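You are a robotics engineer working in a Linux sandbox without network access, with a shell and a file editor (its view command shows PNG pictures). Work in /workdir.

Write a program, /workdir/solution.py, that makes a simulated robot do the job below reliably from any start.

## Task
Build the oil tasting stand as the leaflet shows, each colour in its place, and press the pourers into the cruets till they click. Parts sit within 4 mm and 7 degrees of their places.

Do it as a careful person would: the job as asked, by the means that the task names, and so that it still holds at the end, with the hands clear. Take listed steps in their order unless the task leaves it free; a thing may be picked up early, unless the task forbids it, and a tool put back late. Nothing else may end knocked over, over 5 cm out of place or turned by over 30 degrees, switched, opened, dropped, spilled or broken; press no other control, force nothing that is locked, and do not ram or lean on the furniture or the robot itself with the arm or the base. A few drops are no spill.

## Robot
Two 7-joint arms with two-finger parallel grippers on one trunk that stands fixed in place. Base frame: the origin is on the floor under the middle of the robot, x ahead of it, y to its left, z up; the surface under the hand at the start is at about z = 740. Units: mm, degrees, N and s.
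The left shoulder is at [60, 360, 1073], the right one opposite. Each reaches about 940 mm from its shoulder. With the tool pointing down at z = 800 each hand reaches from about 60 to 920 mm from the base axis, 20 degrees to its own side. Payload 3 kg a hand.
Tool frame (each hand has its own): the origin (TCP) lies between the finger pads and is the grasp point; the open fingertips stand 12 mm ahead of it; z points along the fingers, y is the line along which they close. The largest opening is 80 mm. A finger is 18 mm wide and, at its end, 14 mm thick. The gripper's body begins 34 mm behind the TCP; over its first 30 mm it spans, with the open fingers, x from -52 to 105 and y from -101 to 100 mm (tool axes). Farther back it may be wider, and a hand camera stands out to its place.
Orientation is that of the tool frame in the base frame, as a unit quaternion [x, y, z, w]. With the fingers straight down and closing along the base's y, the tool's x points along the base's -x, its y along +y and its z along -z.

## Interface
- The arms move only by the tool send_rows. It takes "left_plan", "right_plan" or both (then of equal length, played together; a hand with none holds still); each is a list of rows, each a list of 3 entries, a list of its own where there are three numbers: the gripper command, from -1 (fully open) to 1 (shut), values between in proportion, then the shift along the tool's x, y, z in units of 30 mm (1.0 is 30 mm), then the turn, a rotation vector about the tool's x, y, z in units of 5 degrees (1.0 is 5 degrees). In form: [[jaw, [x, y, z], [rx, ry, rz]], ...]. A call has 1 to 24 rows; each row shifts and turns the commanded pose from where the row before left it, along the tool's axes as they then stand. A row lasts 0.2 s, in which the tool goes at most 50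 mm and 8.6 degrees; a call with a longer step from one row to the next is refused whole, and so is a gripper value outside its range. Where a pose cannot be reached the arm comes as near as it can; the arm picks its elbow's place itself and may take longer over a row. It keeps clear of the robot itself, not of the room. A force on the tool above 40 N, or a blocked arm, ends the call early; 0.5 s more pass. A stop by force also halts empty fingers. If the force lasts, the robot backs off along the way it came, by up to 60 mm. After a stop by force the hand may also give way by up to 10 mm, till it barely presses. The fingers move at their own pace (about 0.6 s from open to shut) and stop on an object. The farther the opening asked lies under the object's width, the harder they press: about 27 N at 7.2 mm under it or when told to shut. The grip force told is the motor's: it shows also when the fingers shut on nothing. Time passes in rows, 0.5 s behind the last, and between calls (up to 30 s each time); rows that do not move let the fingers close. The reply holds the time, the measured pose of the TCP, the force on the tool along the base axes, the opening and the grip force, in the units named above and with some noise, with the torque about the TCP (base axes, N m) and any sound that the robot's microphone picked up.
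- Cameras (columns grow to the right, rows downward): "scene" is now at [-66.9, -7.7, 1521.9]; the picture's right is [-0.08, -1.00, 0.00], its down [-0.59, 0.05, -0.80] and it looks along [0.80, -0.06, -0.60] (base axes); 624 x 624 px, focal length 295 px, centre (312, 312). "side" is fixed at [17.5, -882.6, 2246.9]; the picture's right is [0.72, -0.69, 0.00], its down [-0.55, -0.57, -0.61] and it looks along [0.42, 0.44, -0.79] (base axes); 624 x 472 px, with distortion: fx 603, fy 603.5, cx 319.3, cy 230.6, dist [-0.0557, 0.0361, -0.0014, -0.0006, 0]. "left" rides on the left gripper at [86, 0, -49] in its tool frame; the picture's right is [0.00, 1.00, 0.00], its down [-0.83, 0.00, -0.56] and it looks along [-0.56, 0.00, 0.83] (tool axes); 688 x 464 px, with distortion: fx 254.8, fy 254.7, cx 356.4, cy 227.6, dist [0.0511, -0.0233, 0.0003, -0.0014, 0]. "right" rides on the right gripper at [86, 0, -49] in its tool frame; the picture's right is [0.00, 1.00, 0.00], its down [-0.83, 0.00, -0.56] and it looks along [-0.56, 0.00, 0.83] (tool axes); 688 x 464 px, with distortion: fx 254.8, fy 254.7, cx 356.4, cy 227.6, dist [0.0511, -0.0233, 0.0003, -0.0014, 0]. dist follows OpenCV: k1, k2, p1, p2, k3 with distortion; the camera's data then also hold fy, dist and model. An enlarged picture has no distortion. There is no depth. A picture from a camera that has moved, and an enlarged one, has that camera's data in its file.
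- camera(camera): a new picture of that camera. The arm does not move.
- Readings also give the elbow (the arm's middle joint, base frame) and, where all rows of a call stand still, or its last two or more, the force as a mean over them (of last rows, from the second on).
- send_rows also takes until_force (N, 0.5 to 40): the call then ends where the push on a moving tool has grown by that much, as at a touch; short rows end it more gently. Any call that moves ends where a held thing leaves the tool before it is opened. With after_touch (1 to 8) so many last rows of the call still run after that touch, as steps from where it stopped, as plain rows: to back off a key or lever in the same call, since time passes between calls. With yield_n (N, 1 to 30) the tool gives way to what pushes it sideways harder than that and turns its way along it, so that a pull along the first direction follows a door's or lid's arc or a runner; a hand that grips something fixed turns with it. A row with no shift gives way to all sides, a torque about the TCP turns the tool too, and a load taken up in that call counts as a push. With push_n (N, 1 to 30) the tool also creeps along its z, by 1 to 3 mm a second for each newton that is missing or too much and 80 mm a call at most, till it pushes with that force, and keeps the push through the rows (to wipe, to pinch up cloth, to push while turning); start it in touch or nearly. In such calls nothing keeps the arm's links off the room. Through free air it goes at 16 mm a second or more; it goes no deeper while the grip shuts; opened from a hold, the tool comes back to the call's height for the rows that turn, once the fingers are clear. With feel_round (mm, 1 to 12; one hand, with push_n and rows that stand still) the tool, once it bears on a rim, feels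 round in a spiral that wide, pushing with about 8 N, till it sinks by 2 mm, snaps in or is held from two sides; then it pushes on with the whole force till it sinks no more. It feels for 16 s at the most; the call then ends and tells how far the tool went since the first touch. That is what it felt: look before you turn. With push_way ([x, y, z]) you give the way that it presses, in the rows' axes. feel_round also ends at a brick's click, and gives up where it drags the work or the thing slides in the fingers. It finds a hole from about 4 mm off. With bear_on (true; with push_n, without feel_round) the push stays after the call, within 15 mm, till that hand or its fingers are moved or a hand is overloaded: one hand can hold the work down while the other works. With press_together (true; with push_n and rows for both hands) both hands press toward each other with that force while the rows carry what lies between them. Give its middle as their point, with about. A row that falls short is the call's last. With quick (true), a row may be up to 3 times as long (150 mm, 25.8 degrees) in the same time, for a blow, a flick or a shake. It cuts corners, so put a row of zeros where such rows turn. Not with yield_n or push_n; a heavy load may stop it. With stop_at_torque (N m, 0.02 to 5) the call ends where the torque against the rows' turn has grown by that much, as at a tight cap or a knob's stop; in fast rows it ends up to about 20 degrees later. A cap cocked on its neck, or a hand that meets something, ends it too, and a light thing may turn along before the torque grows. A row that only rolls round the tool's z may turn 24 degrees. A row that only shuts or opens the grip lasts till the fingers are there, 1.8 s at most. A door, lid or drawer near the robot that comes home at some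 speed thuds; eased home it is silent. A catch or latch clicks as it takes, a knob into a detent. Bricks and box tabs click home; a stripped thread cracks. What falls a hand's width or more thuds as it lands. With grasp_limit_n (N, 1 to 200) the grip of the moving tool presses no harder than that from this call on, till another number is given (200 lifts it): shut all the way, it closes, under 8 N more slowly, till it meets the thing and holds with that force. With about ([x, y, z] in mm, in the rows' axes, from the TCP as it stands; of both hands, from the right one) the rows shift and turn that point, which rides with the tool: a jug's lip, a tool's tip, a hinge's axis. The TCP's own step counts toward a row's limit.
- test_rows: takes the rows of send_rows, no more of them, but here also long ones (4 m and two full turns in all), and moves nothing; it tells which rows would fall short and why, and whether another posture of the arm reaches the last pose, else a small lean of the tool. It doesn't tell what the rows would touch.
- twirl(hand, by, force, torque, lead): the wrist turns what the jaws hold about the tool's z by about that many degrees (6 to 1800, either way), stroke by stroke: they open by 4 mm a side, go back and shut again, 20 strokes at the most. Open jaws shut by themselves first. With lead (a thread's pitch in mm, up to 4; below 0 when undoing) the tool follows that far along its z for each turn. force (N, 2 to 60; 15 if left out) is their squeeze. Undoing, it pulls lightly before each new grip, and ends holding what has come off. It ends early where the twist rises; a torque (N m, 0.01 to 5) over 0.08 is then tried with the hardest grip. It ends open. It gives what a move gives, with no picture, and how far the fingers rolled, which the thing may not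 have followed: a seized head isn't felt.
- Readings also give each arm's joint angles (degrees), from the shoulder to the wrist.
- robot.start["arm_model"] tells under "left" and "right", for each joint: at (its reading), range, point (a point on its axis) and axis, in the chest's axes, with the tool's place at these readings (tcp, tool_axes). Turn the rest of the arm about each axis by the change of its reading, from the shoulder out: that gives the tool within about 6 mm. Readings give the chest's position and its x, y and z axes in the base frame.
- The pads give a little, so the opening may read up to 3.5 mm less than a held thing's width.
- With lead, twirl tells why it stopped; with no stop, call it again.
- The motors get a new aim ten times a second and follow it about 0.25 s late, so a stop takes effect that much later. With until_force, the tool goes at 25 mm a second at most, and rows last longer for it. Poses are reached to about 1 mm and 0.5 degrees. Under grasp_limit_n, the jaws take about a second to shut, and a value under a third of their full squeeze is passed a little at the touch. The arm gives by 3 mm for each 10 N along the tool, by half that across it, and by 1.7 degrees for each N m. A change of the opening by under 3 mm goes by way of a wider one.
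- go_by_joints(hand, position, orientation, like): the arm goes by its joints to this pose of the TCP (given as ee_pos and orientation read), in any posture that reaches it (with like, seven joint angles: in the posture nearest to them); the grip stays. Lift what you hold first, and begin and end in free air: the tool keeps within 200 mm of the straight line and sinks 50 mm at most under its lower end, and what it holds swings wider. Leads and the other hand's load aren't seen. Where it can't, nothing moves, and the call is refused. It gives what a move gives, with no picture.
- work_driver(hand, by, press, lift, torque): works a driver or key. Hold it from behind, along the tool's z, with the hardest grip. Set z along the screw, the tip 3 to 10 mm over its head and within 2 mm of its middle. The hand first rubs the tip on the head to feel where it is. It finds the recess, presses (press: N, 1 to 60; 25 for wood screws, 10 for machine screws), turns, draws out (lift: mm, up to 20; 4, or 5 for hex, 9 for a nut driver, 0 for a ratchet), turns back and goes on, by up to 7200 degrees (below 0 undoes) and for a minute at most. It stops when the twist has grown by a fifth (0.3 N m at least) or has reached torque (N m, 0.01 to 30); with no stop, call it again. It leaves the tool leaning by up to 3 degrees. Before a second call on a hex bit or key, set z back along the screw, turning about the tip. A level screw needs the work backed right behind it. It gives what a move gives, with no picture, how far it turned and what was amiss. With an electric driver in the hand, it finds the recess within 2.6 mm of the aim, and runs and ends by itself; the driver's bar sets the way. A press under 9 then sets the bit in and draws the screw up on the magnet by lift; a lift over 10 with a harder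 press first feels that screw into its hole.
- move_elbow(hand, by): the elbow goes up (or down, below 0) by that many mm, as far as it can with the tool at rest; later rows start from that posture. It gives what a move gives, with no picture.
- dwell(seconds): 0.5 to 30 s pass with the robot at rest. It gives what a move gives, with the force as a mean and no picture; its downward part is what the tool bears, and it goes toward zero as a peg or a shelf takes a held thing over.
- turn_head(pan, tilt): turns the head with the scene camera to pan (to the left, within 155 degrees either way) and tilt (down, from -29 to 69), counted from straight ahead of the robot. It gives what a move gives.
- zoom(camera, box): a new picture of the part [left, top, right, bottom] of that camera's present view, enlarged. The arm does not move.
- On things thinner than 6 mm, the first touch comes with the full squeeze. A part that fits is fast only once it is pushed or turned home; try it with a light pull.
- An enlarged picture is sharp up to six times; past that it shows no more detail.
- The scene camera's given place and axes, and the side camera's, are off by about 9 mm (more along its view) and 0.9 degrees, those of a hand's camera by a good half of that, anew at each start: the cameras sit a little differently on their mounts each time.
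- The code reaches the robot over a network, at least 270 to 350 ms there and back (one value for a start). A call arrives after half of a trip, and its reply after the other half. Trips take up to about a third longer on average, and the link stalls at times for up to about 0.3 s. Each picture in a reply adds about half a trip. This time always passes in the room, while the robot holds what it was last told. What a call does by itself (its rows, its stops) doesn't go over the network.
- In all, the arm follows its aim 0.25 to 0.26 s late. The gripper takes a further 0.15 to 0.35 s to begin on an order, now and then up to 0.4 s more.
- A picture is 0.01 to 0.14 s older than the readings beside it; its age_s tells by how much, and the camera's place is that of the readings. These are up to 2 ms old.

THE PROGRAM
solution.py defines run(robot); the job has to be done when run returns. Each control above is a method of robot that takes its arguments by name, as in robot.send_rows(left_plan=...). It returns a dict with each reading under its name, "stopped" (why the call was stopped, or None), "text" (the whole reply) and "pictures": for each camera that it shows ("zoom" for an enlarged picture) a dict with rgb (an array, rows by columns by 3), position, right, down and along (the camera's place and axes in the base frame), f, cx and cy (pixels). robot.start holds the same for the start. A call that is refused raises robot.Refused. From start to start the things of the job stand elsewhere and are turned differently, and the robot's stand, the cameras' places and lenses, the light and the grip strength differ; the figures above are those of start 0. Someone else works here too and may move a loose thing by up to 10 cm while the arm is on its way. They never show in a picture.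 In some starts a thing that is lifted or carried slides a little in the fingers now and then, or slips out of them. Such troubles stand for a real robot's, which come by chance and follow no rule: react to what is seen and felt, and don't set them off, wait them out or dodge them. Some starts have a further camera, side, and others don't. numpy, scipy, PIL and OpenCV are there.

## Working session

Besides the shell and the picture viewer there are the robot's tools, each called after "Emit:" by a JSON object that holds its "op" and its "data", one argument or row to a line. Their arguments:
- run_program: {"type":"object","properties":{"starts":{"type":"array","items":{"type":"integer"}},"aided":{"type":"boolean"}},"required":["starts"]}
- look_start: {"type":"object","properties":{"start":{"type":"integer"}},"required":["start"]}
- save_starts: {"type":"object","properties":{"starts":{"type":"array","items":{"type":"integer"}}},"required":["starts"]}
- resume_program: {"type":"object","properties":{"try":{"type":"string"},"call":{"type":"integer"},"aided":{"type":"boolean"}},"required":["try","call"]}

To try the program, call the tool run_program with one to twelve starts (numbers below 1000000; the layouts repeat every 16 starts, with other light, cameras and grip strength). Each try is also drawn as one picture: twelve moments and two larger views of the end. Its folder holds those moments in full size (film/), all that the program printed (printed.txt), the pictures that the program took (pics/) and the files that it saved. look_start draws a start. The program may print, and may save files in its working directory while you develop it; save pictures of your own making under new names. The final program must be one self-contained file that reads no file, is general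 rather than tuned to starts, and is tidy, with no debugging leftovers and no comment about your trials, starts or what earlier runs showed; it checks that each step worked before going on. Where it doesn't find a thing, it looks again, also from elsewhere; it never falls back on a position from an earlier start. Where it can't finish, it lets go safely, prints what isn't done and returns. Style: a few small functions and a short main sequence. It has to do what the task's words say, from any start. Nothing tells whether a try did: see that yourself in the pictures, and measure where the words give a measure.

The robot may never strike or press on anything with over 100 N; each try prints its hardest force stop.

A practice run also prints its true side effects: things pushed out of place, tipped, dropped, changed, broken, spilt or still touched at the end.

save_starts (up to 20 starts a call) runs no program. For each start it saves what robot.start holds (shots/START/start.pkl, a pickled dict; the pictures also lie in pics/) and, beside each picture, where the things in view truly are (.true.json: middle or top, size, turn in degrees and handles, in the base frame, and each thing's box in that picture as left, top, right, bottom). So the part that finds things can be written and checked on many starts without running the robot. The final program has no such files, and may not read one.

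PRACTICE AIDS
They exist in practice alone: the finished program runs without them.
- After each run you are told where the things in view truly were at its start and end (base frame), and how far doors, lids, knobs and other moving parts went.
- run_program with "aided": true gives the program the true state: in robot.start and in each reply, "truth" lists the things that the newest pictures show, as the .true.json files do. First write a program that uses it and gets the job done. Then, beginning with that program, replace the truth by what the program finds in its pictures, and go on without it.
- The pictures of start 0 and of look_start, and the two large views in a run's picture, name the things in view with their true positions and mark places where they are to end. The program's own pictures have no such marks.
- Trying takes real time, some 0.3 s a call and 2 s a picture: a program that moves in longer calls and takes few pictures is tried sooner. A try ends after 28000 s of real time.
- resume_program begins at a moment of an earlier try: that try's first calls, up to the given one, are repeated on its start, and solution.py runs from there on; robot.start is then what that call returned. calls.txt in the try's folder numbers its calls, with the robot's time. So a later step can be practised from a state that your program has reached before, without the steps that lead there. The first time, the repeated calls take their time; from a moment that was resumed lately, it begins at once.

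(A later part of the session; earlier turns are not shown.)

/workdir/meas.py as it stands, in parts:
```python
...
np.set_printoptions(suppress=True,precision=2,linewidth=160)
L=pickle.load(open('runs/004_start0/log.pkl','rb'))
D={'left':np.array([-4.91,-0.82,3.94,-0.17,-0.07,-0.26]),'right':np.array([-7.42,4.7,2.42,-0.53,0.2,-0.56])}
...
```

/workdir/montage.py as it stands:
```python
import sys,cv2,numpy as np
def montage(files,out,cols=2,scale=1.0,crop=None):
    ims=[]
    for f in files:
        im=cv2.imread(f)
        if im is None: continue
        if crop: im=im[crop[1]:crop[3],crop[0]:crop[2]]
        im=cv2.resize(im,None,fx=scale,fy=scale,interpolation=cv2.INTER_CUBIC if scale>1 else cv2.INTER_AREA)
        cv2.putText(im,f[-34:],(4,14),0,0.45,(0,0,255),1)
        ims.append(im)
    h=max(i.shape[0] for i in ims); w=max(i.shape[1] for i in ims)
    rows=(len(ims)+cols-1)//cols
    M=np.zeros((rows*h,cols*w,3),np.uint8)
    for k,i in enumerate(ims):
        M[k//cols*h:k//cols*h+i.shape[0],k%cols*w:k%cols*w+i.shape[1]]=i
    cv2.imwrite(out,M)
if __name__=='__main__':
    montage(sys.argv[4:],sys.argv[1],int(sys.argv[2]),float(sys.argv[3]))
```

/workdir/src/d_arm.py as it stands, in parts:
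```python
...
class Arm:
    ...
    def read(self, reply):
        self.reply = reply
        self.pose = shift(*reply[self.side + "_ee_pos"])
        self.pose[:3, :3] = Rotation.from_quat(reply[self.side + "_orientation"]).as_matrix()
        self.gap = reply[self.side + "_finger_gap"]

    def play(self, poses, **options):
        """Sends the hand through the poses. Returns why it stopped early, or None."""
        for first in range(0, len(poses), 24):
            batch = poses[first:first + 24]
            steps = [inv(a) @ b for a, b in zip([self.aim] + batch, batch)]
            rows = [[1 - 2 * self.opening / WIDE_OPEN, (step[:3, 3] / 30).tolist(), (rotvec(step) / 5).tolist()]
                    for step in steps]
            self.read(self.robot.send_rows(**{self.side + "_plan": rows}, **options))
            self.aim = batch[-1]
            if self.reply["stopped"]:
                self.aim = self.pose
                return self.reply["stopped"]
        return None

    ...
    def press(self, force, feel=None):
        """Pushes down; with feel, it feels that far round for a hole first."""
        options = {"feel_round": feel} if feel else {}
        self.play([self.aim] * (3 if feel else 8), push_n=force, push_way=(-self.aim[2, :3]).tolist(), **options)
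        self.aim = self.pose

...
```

Emit:
{"op": "run_program", "data": {
  "starts": [0],
  "aided": true
}}

```text
start 0: the program ran to its end; ended at 981 s after 569 calls; force stops 0; side effects: none; picture: runs/007_start0/film.png
truly, at the start (base frame, mm): oak post middle [848.0, 141.0, 782.0], turned -98.0 degrees; oak post middle [883.0, -281.0, 782.0], turned -118.0 degrees; cruet rail middle [883.0, -76.0, 757.0], turned -92.0 degrees; lemon oil cruet middle [827.0, 255.0, 797.0], turned -85.0 degrees; dipping dish middle [695.0, -300.0, 755.0], turned -79.0 degrees; lemon tile middle [740.0, -465.0, 765.0], turned -90.0 degrees; basil oil cruet middle [668.0, 295.0, 797.0], turned -106.0 degrees; dipping dish middle [572.0, -210.0, 755.0], turned -115.0 degrees; basil tile middle [640.0, -465.0, 765.0], turned -90.0 degrees; chilli oil cruet middle [836.0, 407.0, 797.0], turned -83.0 degrees; dipping dish middle [766.0, -381.0, 755.0], turned -80.0 degrees; chilli tile middle [790.0, -465.0, 765.0], turned -90.0 degrees; garlic oil cruet middle [766.0, 386.0, 797.0], turned -90.0 degrees; dipping dish middle [609.0, -314.0, 755.0], turned -100.0 degrees; garlic tile middle [690.0, -465.0, 765.0], turned -90.0 degrees; tasting sign middle [865.0, -385.0, 855.0], turned -90.0 degrees
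truly, at the end (base frame, mm): oak post middle [756.0, 105.0, 792.0], turned -91.0 degrees; oak post middle [721.0, -211.0, 776.0], turned -87.0 degrees; cruet rail middle [757.0, -50.0, 808.0], turned -90.0 degrees; lemon oil cruet middle [755.0, 52.0, 821.0], turned -105.0 degrees; dipping dish middle [685.0, -17.0, 765.0], turned -45.0 degrees; lemon tile middle [640.0, 52.0, 770.0], turned -91.0 degrees; basil oil cruet middle [757.0, -16.0, 821.0], turned -119.0 degrees; dipping dish middle [686.0, 53.0, 765.0], turned -90.0 degrees; basil tile middle [639.0, -16.0, 770.0], turned -91.0 degrees; chilli oil cruet middle [757.0, -83.0, 821.0], turned -122.0 degrees; dipping dish middle [684.0, -152.0, 765.0], turned -90.0 degrees; chilli tile middle [638.0, -84.0, 770.0], turned -91.0 degrees; garlic oil cruet middle [757.0, -152.0, 821.0], turned -136.0 degrees; dipping dish middle [684.0, -85.0, 765.0], turned -60.0 degrees; garlic tile middle [637.0, -152.0, 770.0], turned -91.0 degrees; tasting sign middle [865.0, -395.0, 856.0], turned -90.0 degrees
41
    after off [-2.  1.  2.] 0 tilt 0 gap 32.1 call 444
  plan pourer [780. 190. 756.] 11.3 left (0, 0, 1.5) (45, -30, 20)
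    lowered 12.8 [ 755.6 -151.5  906.3] F [1.2, 0.6, 0.5] gap 21.6 stopped in row 6 (left hand): the force on the tool changed by as much as was asked; the commanded pose now lies on the row's line, as far along as the tool got []
    pressed 12 12.6 [ 755.9 -151.6  906.1] F [-1.25, 0.58, 10.06] gap 21.6 None []

    pressed 20 12.2 [ 756.7 -152.   905.7] F [0.04, -0.27, 18.21] gap 21.6 None []

    pressed 30 0.3 [ 759.8 -152.7  893.8] F [3.57, -1.36, 23.53] gap 21.9 None []

  plan pourer [723.3 190.  756. ] 6.2 left (0, 0, 1.5) (-30, -30, 15)
    lowered 12.5 [754.6 -85.9 903.8] F [0.5, 0.4, 0.4] gap 21.8 stopped in row 7 (left hand): the force on the tool changed by as much as was asked; the commanded pose now lies on the row's line, as far along as the tool got []
    pressed 12 12.6 [755.4 -86.2 903.9] F [-1.61, 0.71, 10.72] gap 21.8 None []

    pressed 20 12.0 [756.  -86.2 903.3] F [-2.13, 1.2, 18.21] gap 21.8 None []

    pressed 30 9.0 [756.8 -86.8 900.3] F [-2.38, 2.13, 27.19] gap 21.8 None []

  plan pourer [666.7 190.  756. ] 4.6 left (0, 0, 1.5) (30, -15, 15)
    lowered -0.2 [755.3 -13.6 892.8] F [0.7, -0.4, 0.5] gap 21.7 stopped in row 8 (left hand): the force on the tool changed by as much as was asked; the commanded pose now lies on the row's line, as far along as the tool got ['snap']
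    pressed 12 -0.3 [755.5 -14.3 892.7] F [-0.03, -0.83, 10.4] gap 21.7 None []

    pressed 20 -0.5 [755.4 -15.1 892.5] F [-1.41, -1.74, 18.56] gap 21.7 None []

    pressed 30 -0.7 [755.7 -15.5 892.3] F [-3.72, 0.27, 28.51] gap 21.7 None []

  plan pourer [610. 190. 756.] 3.3 left (0, 0, 1.5) (0, -15, 20)
    lowered 2.0 [756.9  51.1 893.7] F [-0.3, 0.0, 0.8] gap 22.1 stopped in row 8 (left hand): the force on the tool changed by as much as was asked; the commanded pose now lies on the row's line, as far along as the tool got []
    pressed 12 1.5 [757.   50.6 893.2] F [-1.47, 1.19, 10.08] gap 22.1 None []

    pressed 20 1.4 [757.4  50.9 893.1] F [-2.44, 2.04, 18.98] gap 22.1 None []

    pressed 30 1.2 [758.   50.4 892.9] F [-3.19, 2.99, 28.72] gap 22.1 None []

TROUBLE tasting sign no grasp for tasting sign
  now [ 865. -395.  740.] tilt 6
TROUBLE tasting sign no grasp for tasting sign
  now [ 865. -395.  740.] tilt 6
TROUBLE tasting sign no grasp for tasting sign
  now [ 865. -395.  740.] tilt 6
calls 570 robot time None cpu 11
```

```bash
cd /workdir && cut -c1-150 runs/007_start0/printed.txt | sed 's/stopped in row.*//' | sed -n '1,28p;48,135p'
```

```text
  plan lemon tile [ 740. -465.  745.] 0.9 right (0, 0, 18) (0, 0, 20)
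    pre off [0. 0. 0.] 0 tilt 0 gap 59.8 call 38
    gripped off [ 0. -1.  0.] 0 tilt 0 gap 43.6 call 41
    lifted off [ 0.2  0.5 -0.9] 0 tilt 1 gap 43.6 call 45
    hover off [0.4 0.1 0.1] 0 tilt 1 gap 43.6 call 52
    lowered 0.2 [636.8  51.3 784.1] F [0.2, 1.4, 0.9] gap 43.6 
    down off [ 0.4 -0.2 -0.2] 0 tilt 1 gap 43.6 call 54
    after off [-1. -1.  0.] 0 tilt 0 gap 51.3 call 59
  plan basil tile [ 640. -465.  745.] 4.8 right (0, 0, 26) (0, 0, 20)
    pre off [0. 0. 0.] 0 tilt 0 gap 53.6 call 61
    gripped off [0. 1. 0.] 0 tilt 1 gap 43.3 call 64
    lifted off [ 0.2 -0.2 -0.4] 0 tilt 1 gap 43.3 call 66
    hover off [ 0.1 -0.   0.6] 0 tilt 1 gap 43.3 call 70
    lowered 13.7 [640.  -16.6 804.3] F [0.2, 0.0, 0.1] gap 43.3 
    felt -0.1 [639.1 -14.1 790.5] F [-0.42, -1.2, 6.18] gap 43.3 
    down off [0.2 0.3 0.1] 0 tilt 1 gap 43.3 call 73
    after off [0. 1. 0.] 0 tilt 0 gap 52.4 call 78
  plan chilli tile [ 790. -465.  745.] 3.9 right (0, 0, 26) (0, 0, 15)
    pre off [0. 0. 0.] 0 tilt 0 gap 54.0 call 82
    gripped off [0. 1. 0.] 0 tilt 1 gap 43.9 call 85
    lifted off [-0.3 -0.5  0.5] -1 tilt 1 gap 43.9 call 89
    hover off [ 0.  -0.4  0.3] 0 tilt 1 gap 43.9 call 94
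    lowered 13.1 [640.3 -84.3 803.5] F [0.3, 0.3, -0.2] gap 43.9 
    felt -0.3 [639.7 -83.2 790.1] F [0.2, -0.73, 5.68] gap 43.9 
    down off [ 0.3 -0.5  0.3] 0 tilt 0 gap 43.9 call 97
    after off [-1.  1.  0.] 0 tilt 0 gap 52.4 call 100
  plan garlic tile [ 690. -465.  745.] 3.6 right (0, 0, 26) (0, 0, 20)
    pre off [0. 0. 0.] 0 tilt 0 gap 54.4 call 102
  plan dipping dish [ 704. -368.  740.] 1.5 right (0, 0, 14) (-15, 30, 20)
    pre off [0. 0. 0.] 0 tilt 0 gap 68.3 call 155
    gripped off [0. 1. 0.] 0 tilt 0 gap 46.2 call 158
    lifted off [-0.2  0.2 -0.3] 0 tilt 1 gap 46.2 call 162
    hover off [-0.6 -0.1 -0.5] 0 tilt 0 gap 46.2 call 166
    lowered -0.9 [685.9 -13.  778.7] F [0.2, 0.1, 0.7] gap 46.2 
    down off [-0.6  0.5 -0.1] 0 tilt 0 gap 46.2 call 168
    after off [-1.  3. -2.] 0 tilt 0 gap 56.1 call 171
  plan dipping dish [ 609. -314.  740.] 2.0 right (0, 0, 14) (0, 30, 5)
    pre off [0. 0. 0.] 0 tilt 0 gap 68.0 call 175
    gripped off [ 0. -2.  0.] 0 tilt 0 gap 47.4 call 178
    lifted off [-0.4  0.4 -0.7] 0 tilt 1 gap 47.4 call 182
    hover off [-0.6  0.5 -0.5] 0 tilt 0 gap 47.4 call 186
    lowered 11.5 [683.6 -84.9 790.4] F [-0.5, -0.7, -0.3] gap 47.4 
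    felt 1.0 [685.6 -82.8 779.9] F [-0.18, 0.39, 6.45] gap 47.4 
    down off [-1.4 -1.1 -3. ] 0 tilt 10 gap 47.4 call 189
    after off [-2.  0. -2.] 0 tilt 0 gap 56.4 call 192
  plan dipping dish [ 766. -381.  740.] 3.6 right (0, 0, 14) (-45, -45, 5)
    pre off [0. 0. 0.] 0 tilt 0 gap 68.6 call 196
    gripped off [-1. -1.  0.] 0 tilt 0 gap 46.2 call 199
    lifted off [ 0.1 -0.1 -0.6] 0 tilt 0 gap 46.2 call 201
    hover off [ 0.3 -0.  -0.3] 0 tilt 0 gap 46.2 call 205
    lowered -1.9 [ 685.1 -151.2  777.1] F [-0.7, -0.1, -1.1] gap 46.2 
    down off [ 0.1  0.4 -0.1] 0 tilt 0 gap 46.2 call 207
    after off [-1.  1. -2.] 0 tilt 0 gap 56.4 call 210
  plan oak post [848. 141. 740.] 5.2 left (0, 0, 68.5) (-15, -15, 15)
    pre off [0. 0. 0.] 0 tilt 0 gap 29.9 call 217
    gripped off [ 0. -1.  0.] -1 tilt 0 gap 6.9 call 220
    lifted off [-0.8  0.8 -0.3] 0 tilt 0 gap 6.9 call 224
    hover off [-0.9  0.5  0.2] 0 tilt 0 gap 6.9 call 226
    lowered 4.9 [756.1 106.2 833.5] F [0.2, -0.2, 0.7] gap 7.3 
    down off [-1.3  0.3  0.1] 0 tilt 1 gap 7.3 call 228
    after off [0. 0. 5.] 0 tilt 0 gap 16.1 call 231
  plan oak post [ 883. -281.  740.] 1.3 right (0, 0, 44) (0, 0, 35)
    pre off [0. 0. 0.] 0 tilt 0 gap 44.2 call 240
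    gripped off [0. 1. 0.] 0 tilt 1 gap 23.6 call 243
    lifted off [ 0.2  0.9 -0.7] 0 tilt 1 gap 23.6 call 247
    hover off [0.3 0.8 0.3] -1 tilt 1 gap 23.6 call 251
    lowered 19.0 [ 758.8 -206.2  825. ] F [0.0, 0.2, -0.2] gap 23.6 
    felt 18.8 [ 761.5 -205.6  824.8] F [-0.02, 0.13, 7.67] gap 23.6 None [[2.8, 0.7, -0.2]]
    lowered 18.8 [ 761.4 -206.   824.8] F [-0.6, -1.0, 0.5] gap 23.6 
    down off [0.5 0.5 0.2] 0 tilt 1 gap 23.6 call 255
    after off [-35.  -4.  19.] 3 tilt 90 gap 31.4 call 260
TROUBLE oak post not seated
  now [ 721. -210.  764.] tilt 90
  plan cruet rail [883. -76. 752.] 4.9 right (0, 0, 1.5) (0, 0, 35)
    pre off [0. 0. 0.] 0 tilt 0 gap 45.6 call 276
    gripped off [ 2. -1.  0.] 0 tilt 0 gap 21.3 call 279
    lifted off [-0.2 -0.3 -0.4] 0 tilt 0 gap 21.3 call 283
    hover off [-0.1 -0.5 -0. ] 0 tilt 0 gap 21.3 call 285
    lowered -6.2 [754.9 -49.  824.2] F [-0.1, -0.9, 2.3] gap 21.4 None []
    down off [  0.6  -0.6 -11.8] -1 tilt 4 gap 21.4 call 287
    after off [  0.  -3. -24.] 0 tilt 5 gap 30.7 call 292
TROUBLE cruet rail not seated
  now [756. -53. 788.] tilt 5
  plan cruet rail [756. -53. 788.] 0.6 right (0, 0, 1.5) (0, 0, 20)
    pre off [0. 0. 0.] 0 tilt 5 gap 46.2 call 308
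    gripped off [-1. -2. -1.] 0 tilt 5 gap 21.7 call 311
    lifted off [ 0.5 -0.5  1. ] 0 tilt 5 gap 21.7 call 315
    hover off [ 0.  -0.1 -0.3] 0 tilt 5 gap 21.7 call 319
    lowered -7.3 [755.6 -51.  820.2] F [-0.5, -0.2, -0.7] gap 21.7 None []
    down off [ 0.  -0.4  0.3] 0 tilt 5 gap 21.7 call 321
    after off [  2.  -2. -24.] 0 tilt 5 gap 29.6 call 326
TROUBLE cruet rail not seated
  now [758. -52. 788.] tilt 5
  plan cruet rail [758. -52. 788.] 0.6 right (0, 0, 1.5) (0, 0, 20)
    pre off [0. 0. 0.] 0 tilt 5 gap 45.7 call 340
    gripped off [0. 1. 0.] 0 tilt 5 gap 21.8 call 343
    lifted off [-0.8 -0.2 -0.1] 0 tilt 5 gap 21.8 call 345
    hover off [-0.   0.3  0. ] 0 tilt 5 gap 21.8 call 347
    lowered -9.3 [757.  -49.1 817.2] F [0.5, 0.6, -1.0] gap 21.8 None []
    down off [-0.8  0.5  0.3] 0 tilt 5 gap 21.8 call 349
    after off [  2.  -1. -24.] 1 tilt 5 gap 29.9 call 354
TROUBLE cruet rail not seated
  now [758. -51. 788.] tilt 5
  plan garlic oil cruet [766. 386. 740.] 0.9 left (0, 0, 96) (15, -30, 35)
    pre off [0. 0. 0.] 0 tilt 0 gap 48.0 call 370
    gripped off [0. 0. 0.] 0 tilt 1 gap 25.0 call 373
    lifted off [ 0.3 -0.2 -0.2] 0 tilt 1 gap 25.0 call 377
    hover off [-0.3 -0.  -0.2] 0 tilt 2 gap 25.0 call 384
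    lowered 42.3 [ 757.9 -152.1  914.9] F [-0.1, -0.4, -1.3] gap 24.9 
    down off [-0.7  0.  -0.3] 0 tilt 1 gap 24.9 call 386
    after off [3. 0. 2.] 1 tilt 0 gap 32.3 call 391
  plan chilli oil cruet [836. 407. 740.] 0.3 left (0, 0, 96) (0, -30, 20)
    pre off [0. 0. 0.] 0 tilt 0 gap 48.4 call 395
    gripped off [0. 0. 0.] 0 tilt 0 gap 23.9 call 398
    lifted off [-0.  -0.1 -0.7] 0 tilt 0 gap 23.9 call 402
    hover off [-0.  -0.1 -0.4] 1 tilt 0 gap 23.9 call 405
```

View /workdir/runs/007_start0/film.png

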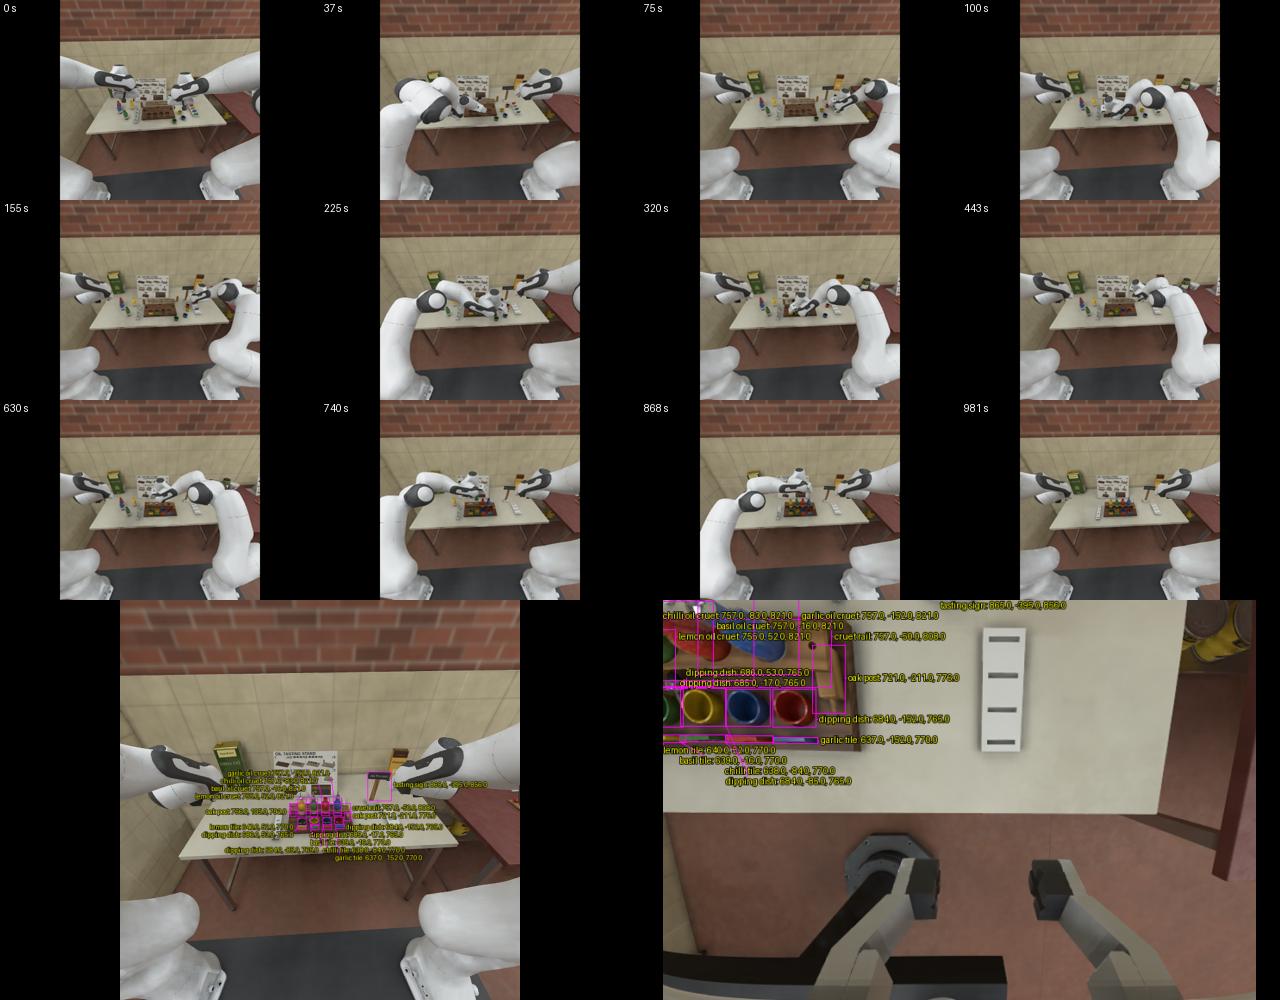

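```bash
cd /workdir && cat > lg.py <<'E'
import pickle,sys,glob,cv2,numpy as np
from montage import montage
np.set_printoptions(suppress=True,precision=1,linewidth=190)
def rundir(n): return glob.glob(f'runs/{int(n):03d}_*')[0]
def load(n): return pickle.load(open(rundir(n)+'/log.pkl','rb'))
def picfile(n,i): return glob.glob(f'{rundir(n)}/pics/{i:03d}_*.png')[0]
def calls(n,a,b,name=None):
    L=load(n)
    for i in range(a,min(b+1,len(L))):
        c,kw,r,tag=L[i]
        s=[k[:-5] for k in kw if k.endswith('_plan')]
        o={k:v for k,v in kw.items() if not k.endswith('_plan') and k!='push_way'}
        line=f'{i} {c[:5]} {o} '
        if s:
            s=s[0]; line+=f"{s[0]} n={len(kw[s+'_plan'])} {r[s+'_ee_pos']} F{r.get(s+'_mean force',r[s+'_force'])} g{r[s+'_finger_gap']} {(r['stopped'] or '')[:70]} {[v for k,v in r.items() if 'sound' in k or 'heard' in k or 'touch' in k] or ''}"
        if tag: line+=str(tag.get('tag'))
        if name and c!='send_rows': line+=str([(t['centre'],t['yaw'],t['tilt']) for t in r.get('truth',[]) if name in t['name']])
        print(line)
def changes(n,name):
    last=None
    for i,(c,kw,r,tag) in enumerate(load(n)):
        v=[(t['centre'],t['yaw'],t['tilt']) for t in r.get('truth',[]) if name in t['name']]
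        if v and v!=last: print(i,tag and (tag.get('tag'),tag.get('name')),v); last=v
def show(n,idx,cols=4,scale=.7): montage([picfile(n,i) for i in idx],'v/a.png',cols,scale)
def tagged(n,f): return [i for i,l in enumerate(load(n)) if l[3] and f(l[3])]
if __name__=='__main__': exec(sys.argv[1])
E
python3 lg.py "changes(7,'sign'); calls(7,246,256,'post'); show(7,tagged(7,lambda t:t.get('kind')=='pourer' and t['tag'] in('gripped','hover','down','after')),4,.7); print(load(7)[500][2].keys())"; sed -n 36,48p runs/007_start0/printed.txt | cut -c1-120
```

```text
0 None [([865.0, -385.0, 855.0], -90.0, 0)]
235 None [([865.0, -393.0, 856.0], -90.0, 5)]
244 None [([865.0, -395.0, 856.0], -90.0, 6)]
246 send_ {} r n=2 [883.3, -280.7, 815.7] F[0.6, -0.1, -0.7] g23.6  
247 zoom {'camera': 'right', 'box': [213, 264, 503, 459]} lifted[([756.0, 106.0, 792.0], -90.0, 0), ([882.0, -280.0, 797.0], -118.0, 1)]
248 send_ {} r n=13 [754.6, -206.0, 834.9] F[-0.14, -0.18, -0.6] g23.6  
249 send_ {} r n=2 [754.5, -206.0, 834.9] F[0.07, -0.08, -0.26] g23.6  
250 send_ {} r n=2 [757.8, -205.8, 834.7] F[0.8, 0.3, -0.3] g23.6  
251 zoom {'camera': 'right', 'box': [213, 264, 503, 459]} hover[([756.0, 106.0, 792.0], -90.0, 0), ([757.0, -206.0, 816.0], -90.0, 1)]
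252 send_ {'until_force': 6} r n=8 [758.8, -206.2, 825.0] F[0.0, 0.2, -0.2] g23.6 stopped in row 4 (right hand): the force on the tool changed by as muc 
253 send_ {'push_n': 8, 'feel_round': 3} r n=3 [761.5, -205.6, 824.8] F[-0.02, 0.13, 7.67] g23.6  [[2.8, 0.7, -0.2]]
254 send_ {'until_force': 6} r n=5 [761.4, -206.0, 824.8] F[-0.6, -1.0, 0.5] g23.6 stopped in row 2 (right hand): the force on the tool changed by as muc 
255 zoom {'camera': 'right', 'box': [213, 264, 503, 459]} down[([756.0, 105.0, 792.0], -91.0, 0), ([761.0, -206.0, 806.0], -91.0, 1)]
256 send_ {} r n=1 [761.4, -206.0, 824.8] F[0.13, 0.16, 0.08] g31.4  
  plan dipping dish [ 572. -210.  740.] 0.1 left (0, 0, 14) (-15, -15, 20)
    pre off [0. 0. 0.] 0 tilt 0 gap 67.8 call 123
    gripped off [-1. -1.  0.] 0 tilt 0 gap 45.9 call 126
    lifted off [-0.  -0.1 -0.6] 1 tilt 0 gap 45.9 call 130
    hover off [ 0.5 -0.7 -0.3] 0 tilt 0 gap 45.9 call 136
    lowered 6.5 [687.3  51.9 787.1] F [0.3, 0.3, -0.6] gap 45.9 stopped in row 5 (left hand): the force on the tool chan
    felt -2.0 [687.7  55.9 778.6] F [-0.11, 0.14, 7.36] gap 45.9 None [[-0.4, 3.4, -0.1]]
    down off [-0.2 -0.4  0. ] 0 tilt 0 gap 45.9 call 139
    after off [ 0.  4. -2.] 0 tilt 0 gap 55.9 call 144
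  plan dipping dish [ 695. -300.  740.] 1.4 right (0, 0, 14) (-15, 30, 20)
    pre off [  9. -68.   0.] -1 tilt 0 gap 68.3 call 151
  MOVED
  plan dipping dish [ 704. -368.  740.] 1.5 right (0, 0, 14) (-15, 30, 20)Traceback (most recent call last):
  File "/workdir/lg.py", line 26, in <module>
    if __name__=='__main__': exec(sys.argv[1])
                             ~~~~^^^^^^^^^^^^^
  File "<string>", line 1, in <module>
  File "/workdir/lg.py", line 24, in show
    def show(n,idx,cols=4,scale=.7): montage([picfile(n,i) for i in idx],'v/a.png',cols,scale)
                                              ~~~~~~~^^^^^
  File "/workdir/lg.py", line 6, in picfile
    def picfile(n,i): return glob.glob(f'{rundir(n)}/pics/{i:03d}_*.png')[0]
                             ~~~~~~~~~~~~~~~~~~~~~~~~~~~~~~~~~~~~~~~~~~~~^^^
IndexError: list index out of range
```

View /workdir/v/a.png

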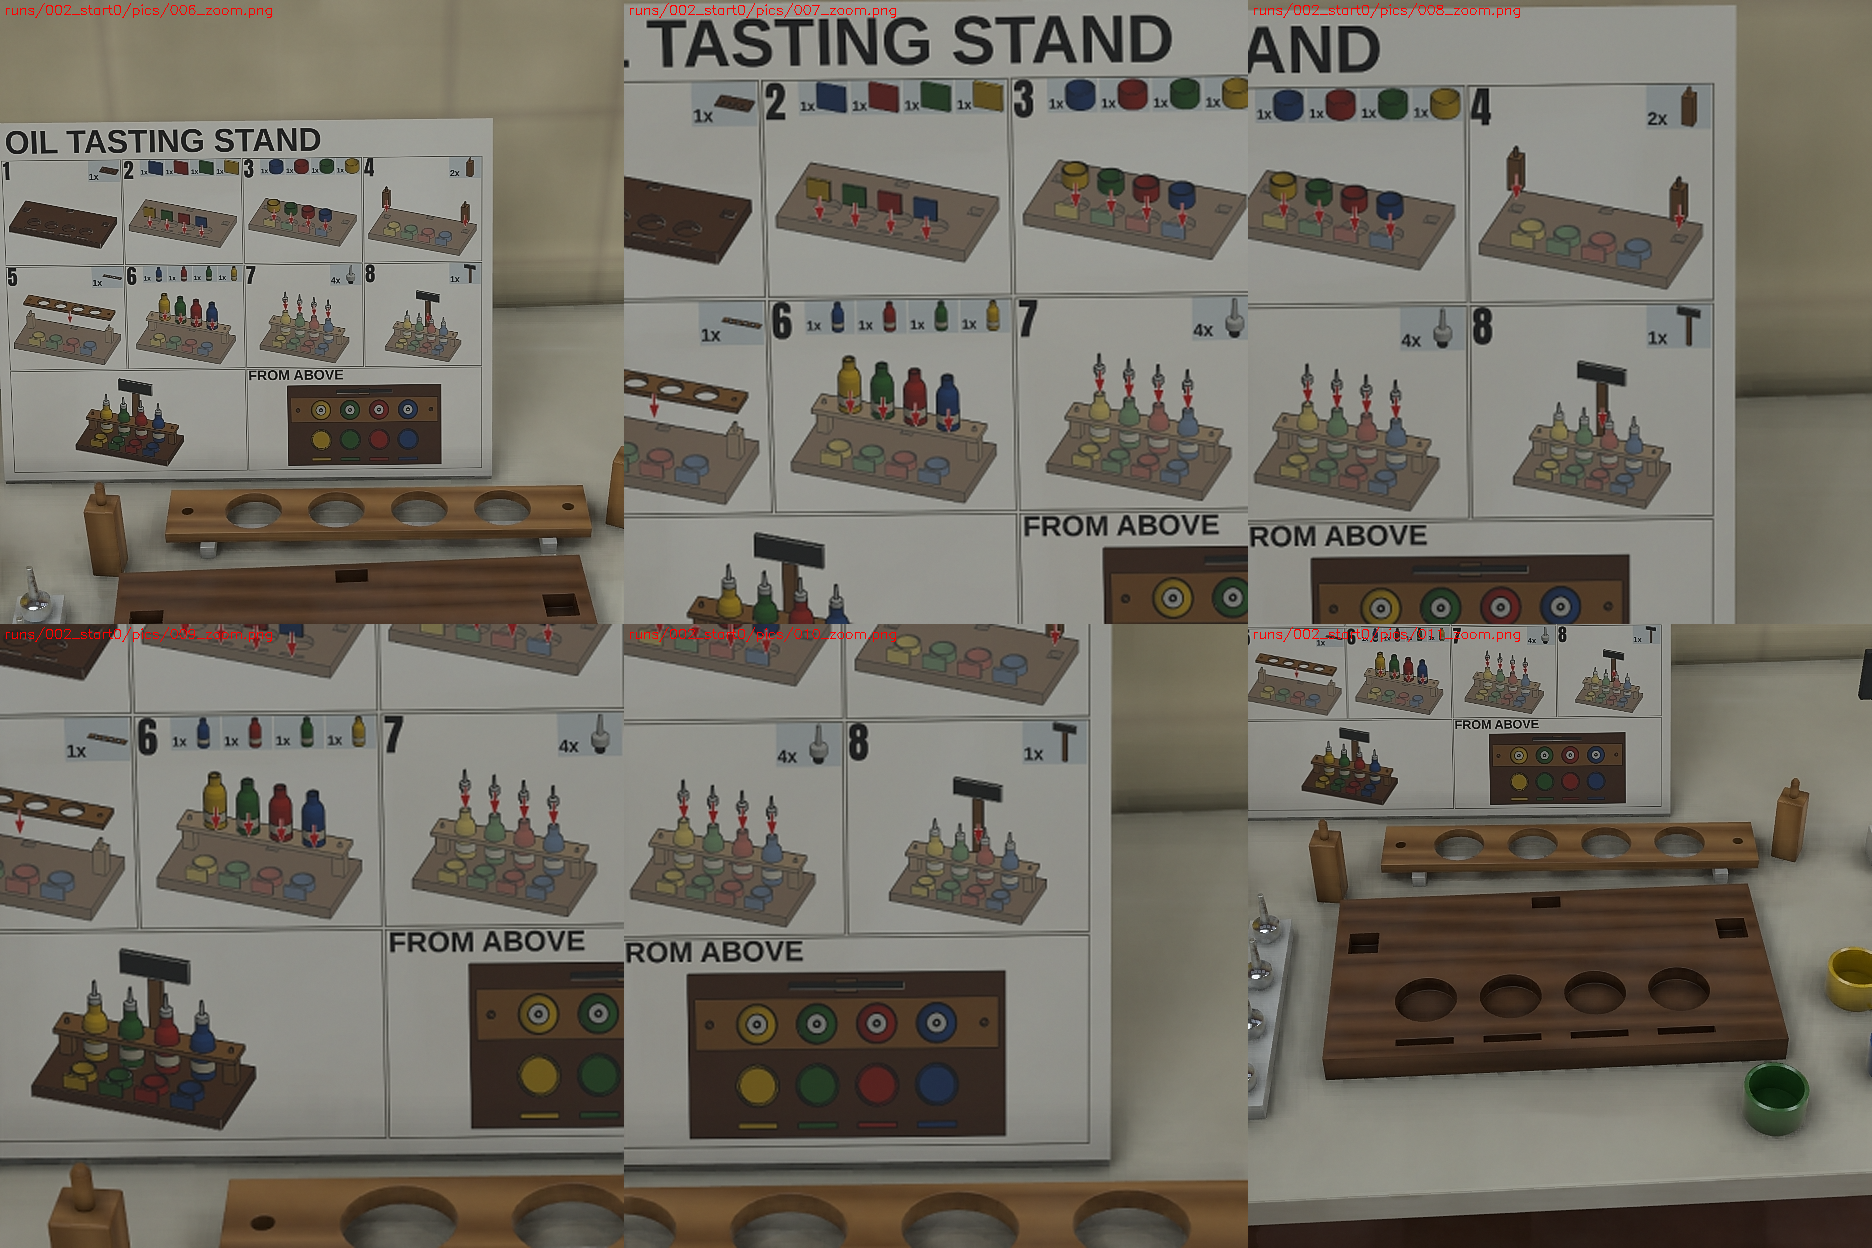

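```bash
cd /workdir && ls runs/007_start0/pics | grep png | wc -l; ls runs/007_start0/pics | grep png | tr '\n' ' ' | sed 's/_zoom.png//g'; ls -la --time-style=full-iso runs/007_start0 solution.py; python3 lg.py "calls(7,194,210,'sign'); print(load(7)[500][2].keys())"
```

```text
183
000_left.png 000_right.png 000_scene.png 000_side.png 002_scene.png 009 010 011 012 013 018 023 026 033 038 043 048 052 057 066 068 074 077 080 083 088 092 097 102 105 110 116 120 123 125 129 131 136 139 143 150 153 158 164 169 174 182 186 190 194 198 201 204 208 211 216 220 224 227 231 234 237 241 243 246 254 257 261 264 266 269 279 282 286 290 295 300 308 309 310 311 312 317 320 324 326 328 333 342 343 344 345 346 350 353 358 362 364 369 375 376 377 379 380 384 387 389 391 393 398 407 408 409 410 411 415 418 422 430 432 437 441 444 449 452 454 457 459 462 466 469 471 474 478 481 483 487 489 493 495 498 500 502 507 512 519 522 526 530 535 543 547 550 554 558 563 571 577 580 584 588 593 599 603 604 605 606 607 608 609 610 611 612 613 614 615 616 617 618 619 620 621 622 -rw-r--r-- 1 agent agent 23893 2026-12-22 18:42:56.224619898 +0000 solution.py

runs/007_start0:
total 3580
drwxr-xr-x 4 agent agent    4096 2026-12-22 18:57:43.255620935 +0000 .
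drwxr-xr-x 7 agent agent    4096 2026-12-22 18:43:10.071589021 +0000 ..
-rw-r--r-- 1 agent agent   11458 1970-01-01 00:00:00.000000000 +0000 calls.txt
drwxr-xr-x 2 agent agent    4096 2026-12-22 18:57:43.123620931 +0000 film
-rw-r--r-- 1 agent agent 1127386 1970-01-01 00:00:00.000000000 +0000 film.png
-rw-r--r-- 1 agent agent 2452405 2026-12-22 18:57:17.003619976 +0000 log.pkl
drwxr-xr-x 2 agent agent   16384 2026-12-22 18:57:16.972287244 +0000 pics
-rw-r--r-- 1 agent agent   14409 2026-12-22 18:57:17.003619976 +0000 printed.txt
-rw-r--r-- 1 agent agent   23893 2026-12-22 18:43:10.077121052 +0000 solution.py
194 send_ {} r n=2 [767.1, -380.7, 799.8] F[-0.32, -0.1, 0.17] g68.6  
195 send_ {} r n=2 [766.1, -381.7, 800.8] F[-0.4, 0.3, -0.2] g68.6  
196 zoom {'camera': 'right', 'box': [183, 154, 527, 386]} pre[([865.0, -385.0, 855.0], -90.0, 0)]
197 send_ {'until_force': 8} r n=7 [765.5, -382.1, 767.4] F[-0.2, 0.9, 0.5] g68.6  
198 send_ {} r n=1 [765.1, -381.7, 767.0] F[0.11, -0.19, 0.21] g46.2  
199 zoom {'camera': 'right', 'box': [197, 220, 508, 430]} gripped[([865.0, -385.0, 855.0], -90.0, 0)]
200 send_ {} r n=4 [765.0, -381.6, 784.6] F[0.17, 0.25, -0.5] g46.2  
201 zoom {'camera': 'right', 'box': [201, 221, 513, 431]} lifted[([865.0, -385.0, 855.0], -90.0, 0)]
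202 send_ {} r n=17 [687.5, -152.6, 802.4] F[0.47, 0.11, -0.6] g46.2  
203 send_ {} r n=2 [687.5, -152.6, 802.4] F[-0.26, 0.11, -0.56] g46.2  
204 send_ {} r n=2 [684.9, -151.8, 800.3] F[0.8, -0.3, 0.1] g46.2  
205 zoom {'camera': 'right', 'box': [201, 221, 513, 431]} hover[([865.0, -385.0, 855.0], -90.0, 0)]
206 send_ {'until_force': 6} r n=6 [685.1, -151.2, 777.1] F[-0.7, -0.1, -1.1] g46.2 stopped in row 6 (right hand): the force on the tool changed by as muc 
207 zoom {'camera': 'right', 'box': [201, 221, 513, 431]} down[([865.0, -385.0, 855.0], -90.0, 0)]
208 send_ {} r n=1 [685.1, -151.2, 777.2] F[0.13, 0.05, -0.3] g56.4  
209 send_ {} r n=5 [684.2, -151.9, 811.0] F[-0.05, 0.0, -0.04] g56.4  
210 zoom {'camera': 'right', 'box': [208, 172, 498, 367]} after[([865.0, -385.0, 855.0], -90.0, 0)]
dict_keys(['stopped', 'text', 'time_s', 'left_ee_pos', 'left_orientation', 'left_force', 'left_mean force', 'left_torque', 'left_finger_gap', 'left_gripper_force', 'left_joint angles', 'left_elbow', 'right_ee_pos', 'right_orientation', 'right_force', 'right_mean force', 'right_torque', 'right_finger_gap', 'right_gripper_force', 'right_joint angles', 'right_elbow', "left joints allow a turn about the tool's z of", 'chest position', 'chest axes', 'head pan, tilt', 'truth', 'pictures'])
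```

```bash
cd /workdir && python3 - <<'E'
s=open('lg.py').read()
s=s.replace("def load(n): return","@functools.lru_cache(4)\ndef load(n): return").replace("import pickle,","import functools,pickle,")
s=s.replace("def picfile(n,i): return glob.glob(f'{rundir(n)}/pics/{i:03d}_*.png')[0]",
"""@functools.lru_cache(64)
def picmap(n):
    files=sorted((f for f in glob.glob(f'{rundir(n)}/pics/*.png') if '/000_' not in f),key=lambda f:int(f.split('/')[-1].split('_')[0]))
    return dict(zip([i for i,l in enumerate(load(n)) if l[0] in('zoom','camera')],files))
def picfile(n,i): return picmap(n)[i]""")
open('lg.py','w').write(s)
E
python3 lg.py "show(7,tagged(7,lambda t:t.get('kind')=='pourer' and t['tag'] in('gripped','hover','down','after')),4,.7); print([(i,k,v) for i,l in enumerate(load(7)) for k,v in l[2].items() if 'sound' in k or 'hear' in k]); changes(7,'garlic tile')" | cut -c1-150
```

```text
[(460, 'heard', 'snap'), (508, 'heard', 'snap'), (513, 'heard', 'pop'), (514, 'heard', 'snap'), (543, 'heard', 'snap')]
0 None [([690.0, -465.0, 765.0], -90.0, 0)]
106 None [([691.0, -464.0, 792.0], -90.0, 0)]
108 None [([639.0, -151.0, 793.0], -90.0, 0)]
110 None [([640.0, -152.0, 794.0], -90.0, 0)]
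112 None [([640.0, -153.0, 784.0], -90.0, 0)]
113 None [([638.0, -151.0, 770.0], -91.0, 0)]
138 None [([638.0, -149.0, 770.0], -91.0, 0)]
188 None [([638.0, -151.0, 770.0], -91.0, 0)]
253 None [([637.0, -152.0, 770.0], -91.0, 0)]
```

View /workdir/v/a.png

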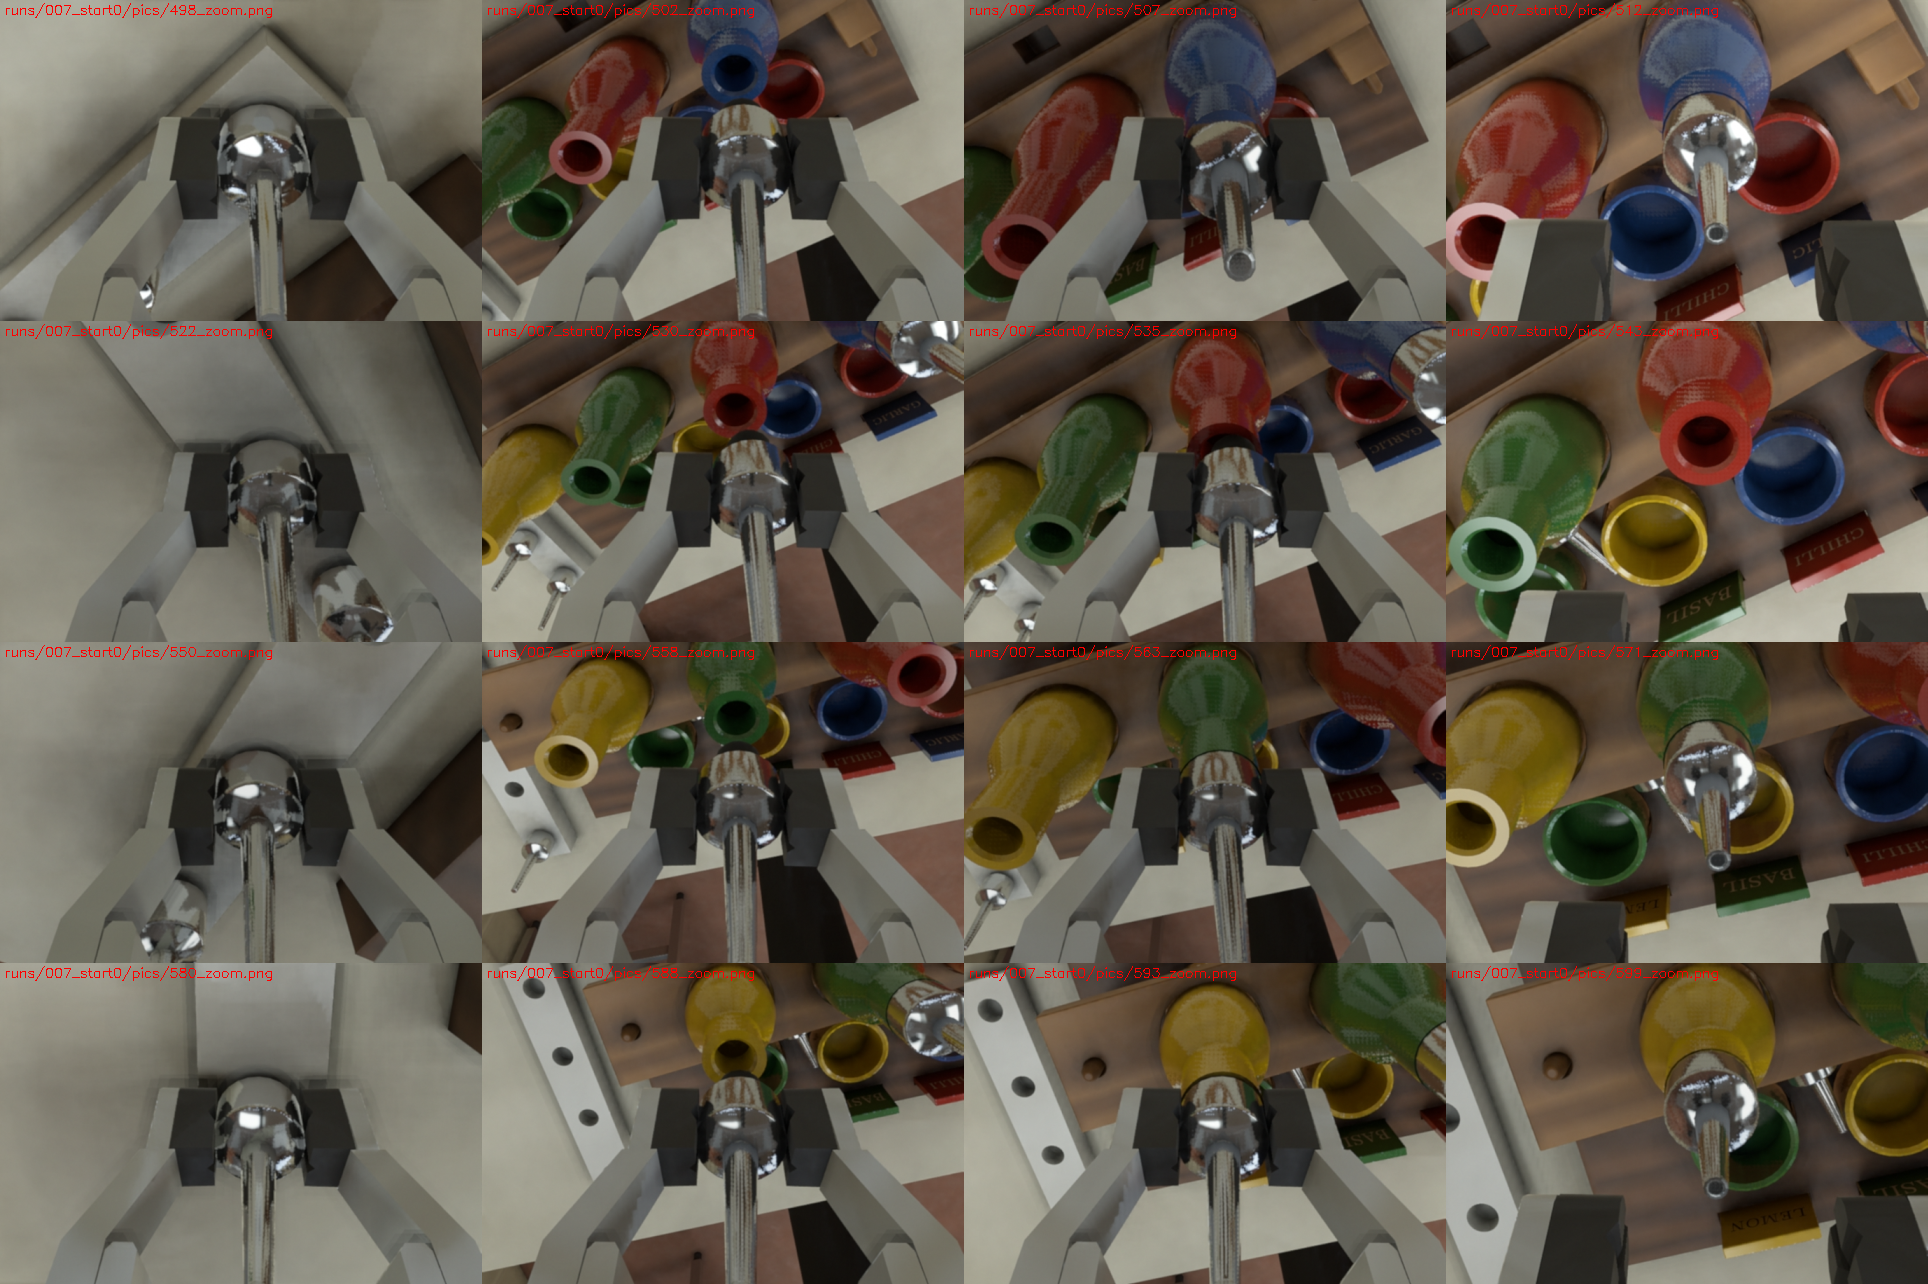

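```bash
cd /workdir && python3 lg.py "calls(7,456,464); calls(7,484,490); calls(7,505,517); calls(7,540,548); print(load(7)[460][2]['text'][:300]); print(load(7)[460][2]['text'][-300:])" | cut -c1-170
```

```text
456 send_ {'push_n': 20} l n=8 [756.7, -152.0, 905.7] F[0.04, -0.27, 18.21] g21.6  
457 send_ {'push_n': 30} l n=8 [759.8, -152.7, 893.8] F[3.57, -1.36, 23.53] g21.9  
458 zoom {'camera': 'left', 'box': [185, 234, 525, 464]} down
459 send_ {} l n=1 [760.9, -153.3, 894.5] F[0.13, -0.09, 0.21] g31.6  
460 send_ {} l n=7 [756.8, -154.0, 931.7] F[-0.28, -0.16, 0.34] g31.6  ['snap']
461 send_ {} l n=2 [756.8, -154.0, 931.8] F[-0.08, -0.2, 0.49] g31.6  
462 send_ {} l n=3 [760.7, -152.3, 954.7] F[-0.2, -0.7, 0.6] g31.6  
463 zoom {'camera': 'left', 'box': [260, 226, 457, 359]} after
464 send_ {} l n=18 [723.6, 194.9, 834.6] F[0.15, -0.11, -0.1] g43.9  
484 send_ {'push_n': 30} l n=8 [756.8, -86.8, 900.3] F[-2.38, 2.13, 27.19] g21.8  
485 zoom {'camera': 'left', 'box': [164, 217, 531, 464]} down
486 send_ {} l n=1 [758.2, -86.5, 901.3] F[0.2, 0.0, 0.49] g31.7  
487 send_ {} l n=7 [756.9, -85.3, 941.7] F[0.37, 0.28, 0.15] g31.7  
488 send_ {} l n=2 [756.9, -85.3, 941.5] F[0.02, -0.03, -0.2] g31.7  
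489 send_ {} l n=3 [756.6, -87.7, 960.2] F[0.1, 0.1, 0.4] g31.7  
490 send_ {} l n=2 [756.7, -87.9, 960.2] F[0.04, 0.1, -0.18] g31.7  
505 send_ {} l n=2 [757.3, -13.9, 925.1] F[-0.16, 0.11, 0.06] g21.8  
506 send_ {} l n=2 [755.2, -13.6, 925.1] F[-0.5, 0.1, 0.3] g21.8  
507 zoom {'camera': 'left', 'box': [181, 224, 536, 464]} hover
508 send_ {'until_force': 6} l n=8 [755.3, -13.6, 892.8] F[0.7, -0.4, 0.5] g21.7 stopped in row 8 (left hand): the force on the tool changed by as much ['snap']
509 send_ {'push_n': 12} l n=8 [755.5, -14.3, 892.7] F[-0.03, -0.83, 10.4] g21.7  
510 send_ {'push_n': 20} l n=8 [755.4, -15.1, 892.5] F[-1.41, -1.74, 18.56] g21.7  
511 send_ {'push_n': 30} l n=8 [755.7, -15.5, 892.3] F[-3.72, 0.27, 28.51] g21.7  
512 zoom {'camera': 'left', 'box': [181, 224, 536, 464]} down
513 send_ {} l n=1 [756.6, -15.7, 892.3] F[-0.06, 0.04, 0.56] g31.8  ['pop']
514 send_ {} l n=7 [757.0, -14.3, 932.6] F[-0.28, 0.14, 0.17] g31.8  ['snap']
515 send_ {} l n=2 [757.0, -14.3, 932.5] F[-0.02, 0.17, 0.07] g31.8  
516 send_ {} l n=3 [753.6, -15.1, 954.5] F[0.0, -0.6, 0.0] g31.8  
517 send_ {} l n=2 [753.6, -15.3, 954.5] F[0.15, 0.23, -0.05] g31.8  
540 send_ {'push_n': 30} l n=8 [758.0, 50.4, 892.9] F[-3.19, 2.99, 28.72] g22.1  
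541 zoom {'camera': 'left', 'box': [181, 225, 534, 464]} down
542 send_ {} l n=1 [758.9, 50.4, 893.5] F[-0.28, 0.1, 0.46] g32.0  
543 send_ {} l n=7 [758.0, 51.4, 936.1] F[-0.07, -0.29, -0.01] g32.0  ['snap']
544 send_ {} l n=2 [758.1, 51.4, 936.0] F[0.1, -0.16, -0.13] g32.0  
545 send_ {} l n=3 [757.3, 50.5, 954.1] F[0.6, 0.0, -0.7] g32.0  
546 zoom {'camera': 'left', 'box': [253, 220, 452, 354]} after
547 send_ {} l n=1 [757.3, 50.5, 954.0] F[0.17, 0.14, 0.27] g39.8  
548 send_ {} l n=3 [758.3, 50.4, 993.9] F[-0.2, 0.35, 0.82] g39.8  
time_s: 814.6
left_ee_pos: [756.8, -154.0, 931.7]
left_orientation: [0.951, -0.258, 0.166, 0.046]
left_force: [0.4, -0.1, -0.1]
left_mean force: [-0.28, -0.16, 0.34]
left_torque: [0.01, 0.04, -0.01]
left_finger_gap: 31.6
left_gripper_force: 0.1
left_joint angles: [24.5, 69.6, 32.1, 39.2, -36.4, 57.6
_joint angles: [-7.7, -14.8, 1.0, 147.7, 7.5, 22.2, -192.9]
right_elbow: [58.8, -358.8, 1399.1]
left joints allow a turn about the tool's z of: [40.0, -290.0]
chest position: [-0.0, -0.1, 1072.9]
chest axes: [[1.0, 0.0, 0.0], [0.0, 1.0, 0.0], [0.0, 0.0, 1.0]]
head pan, tilt: [-3.0, 38.1]
heard: snap
```

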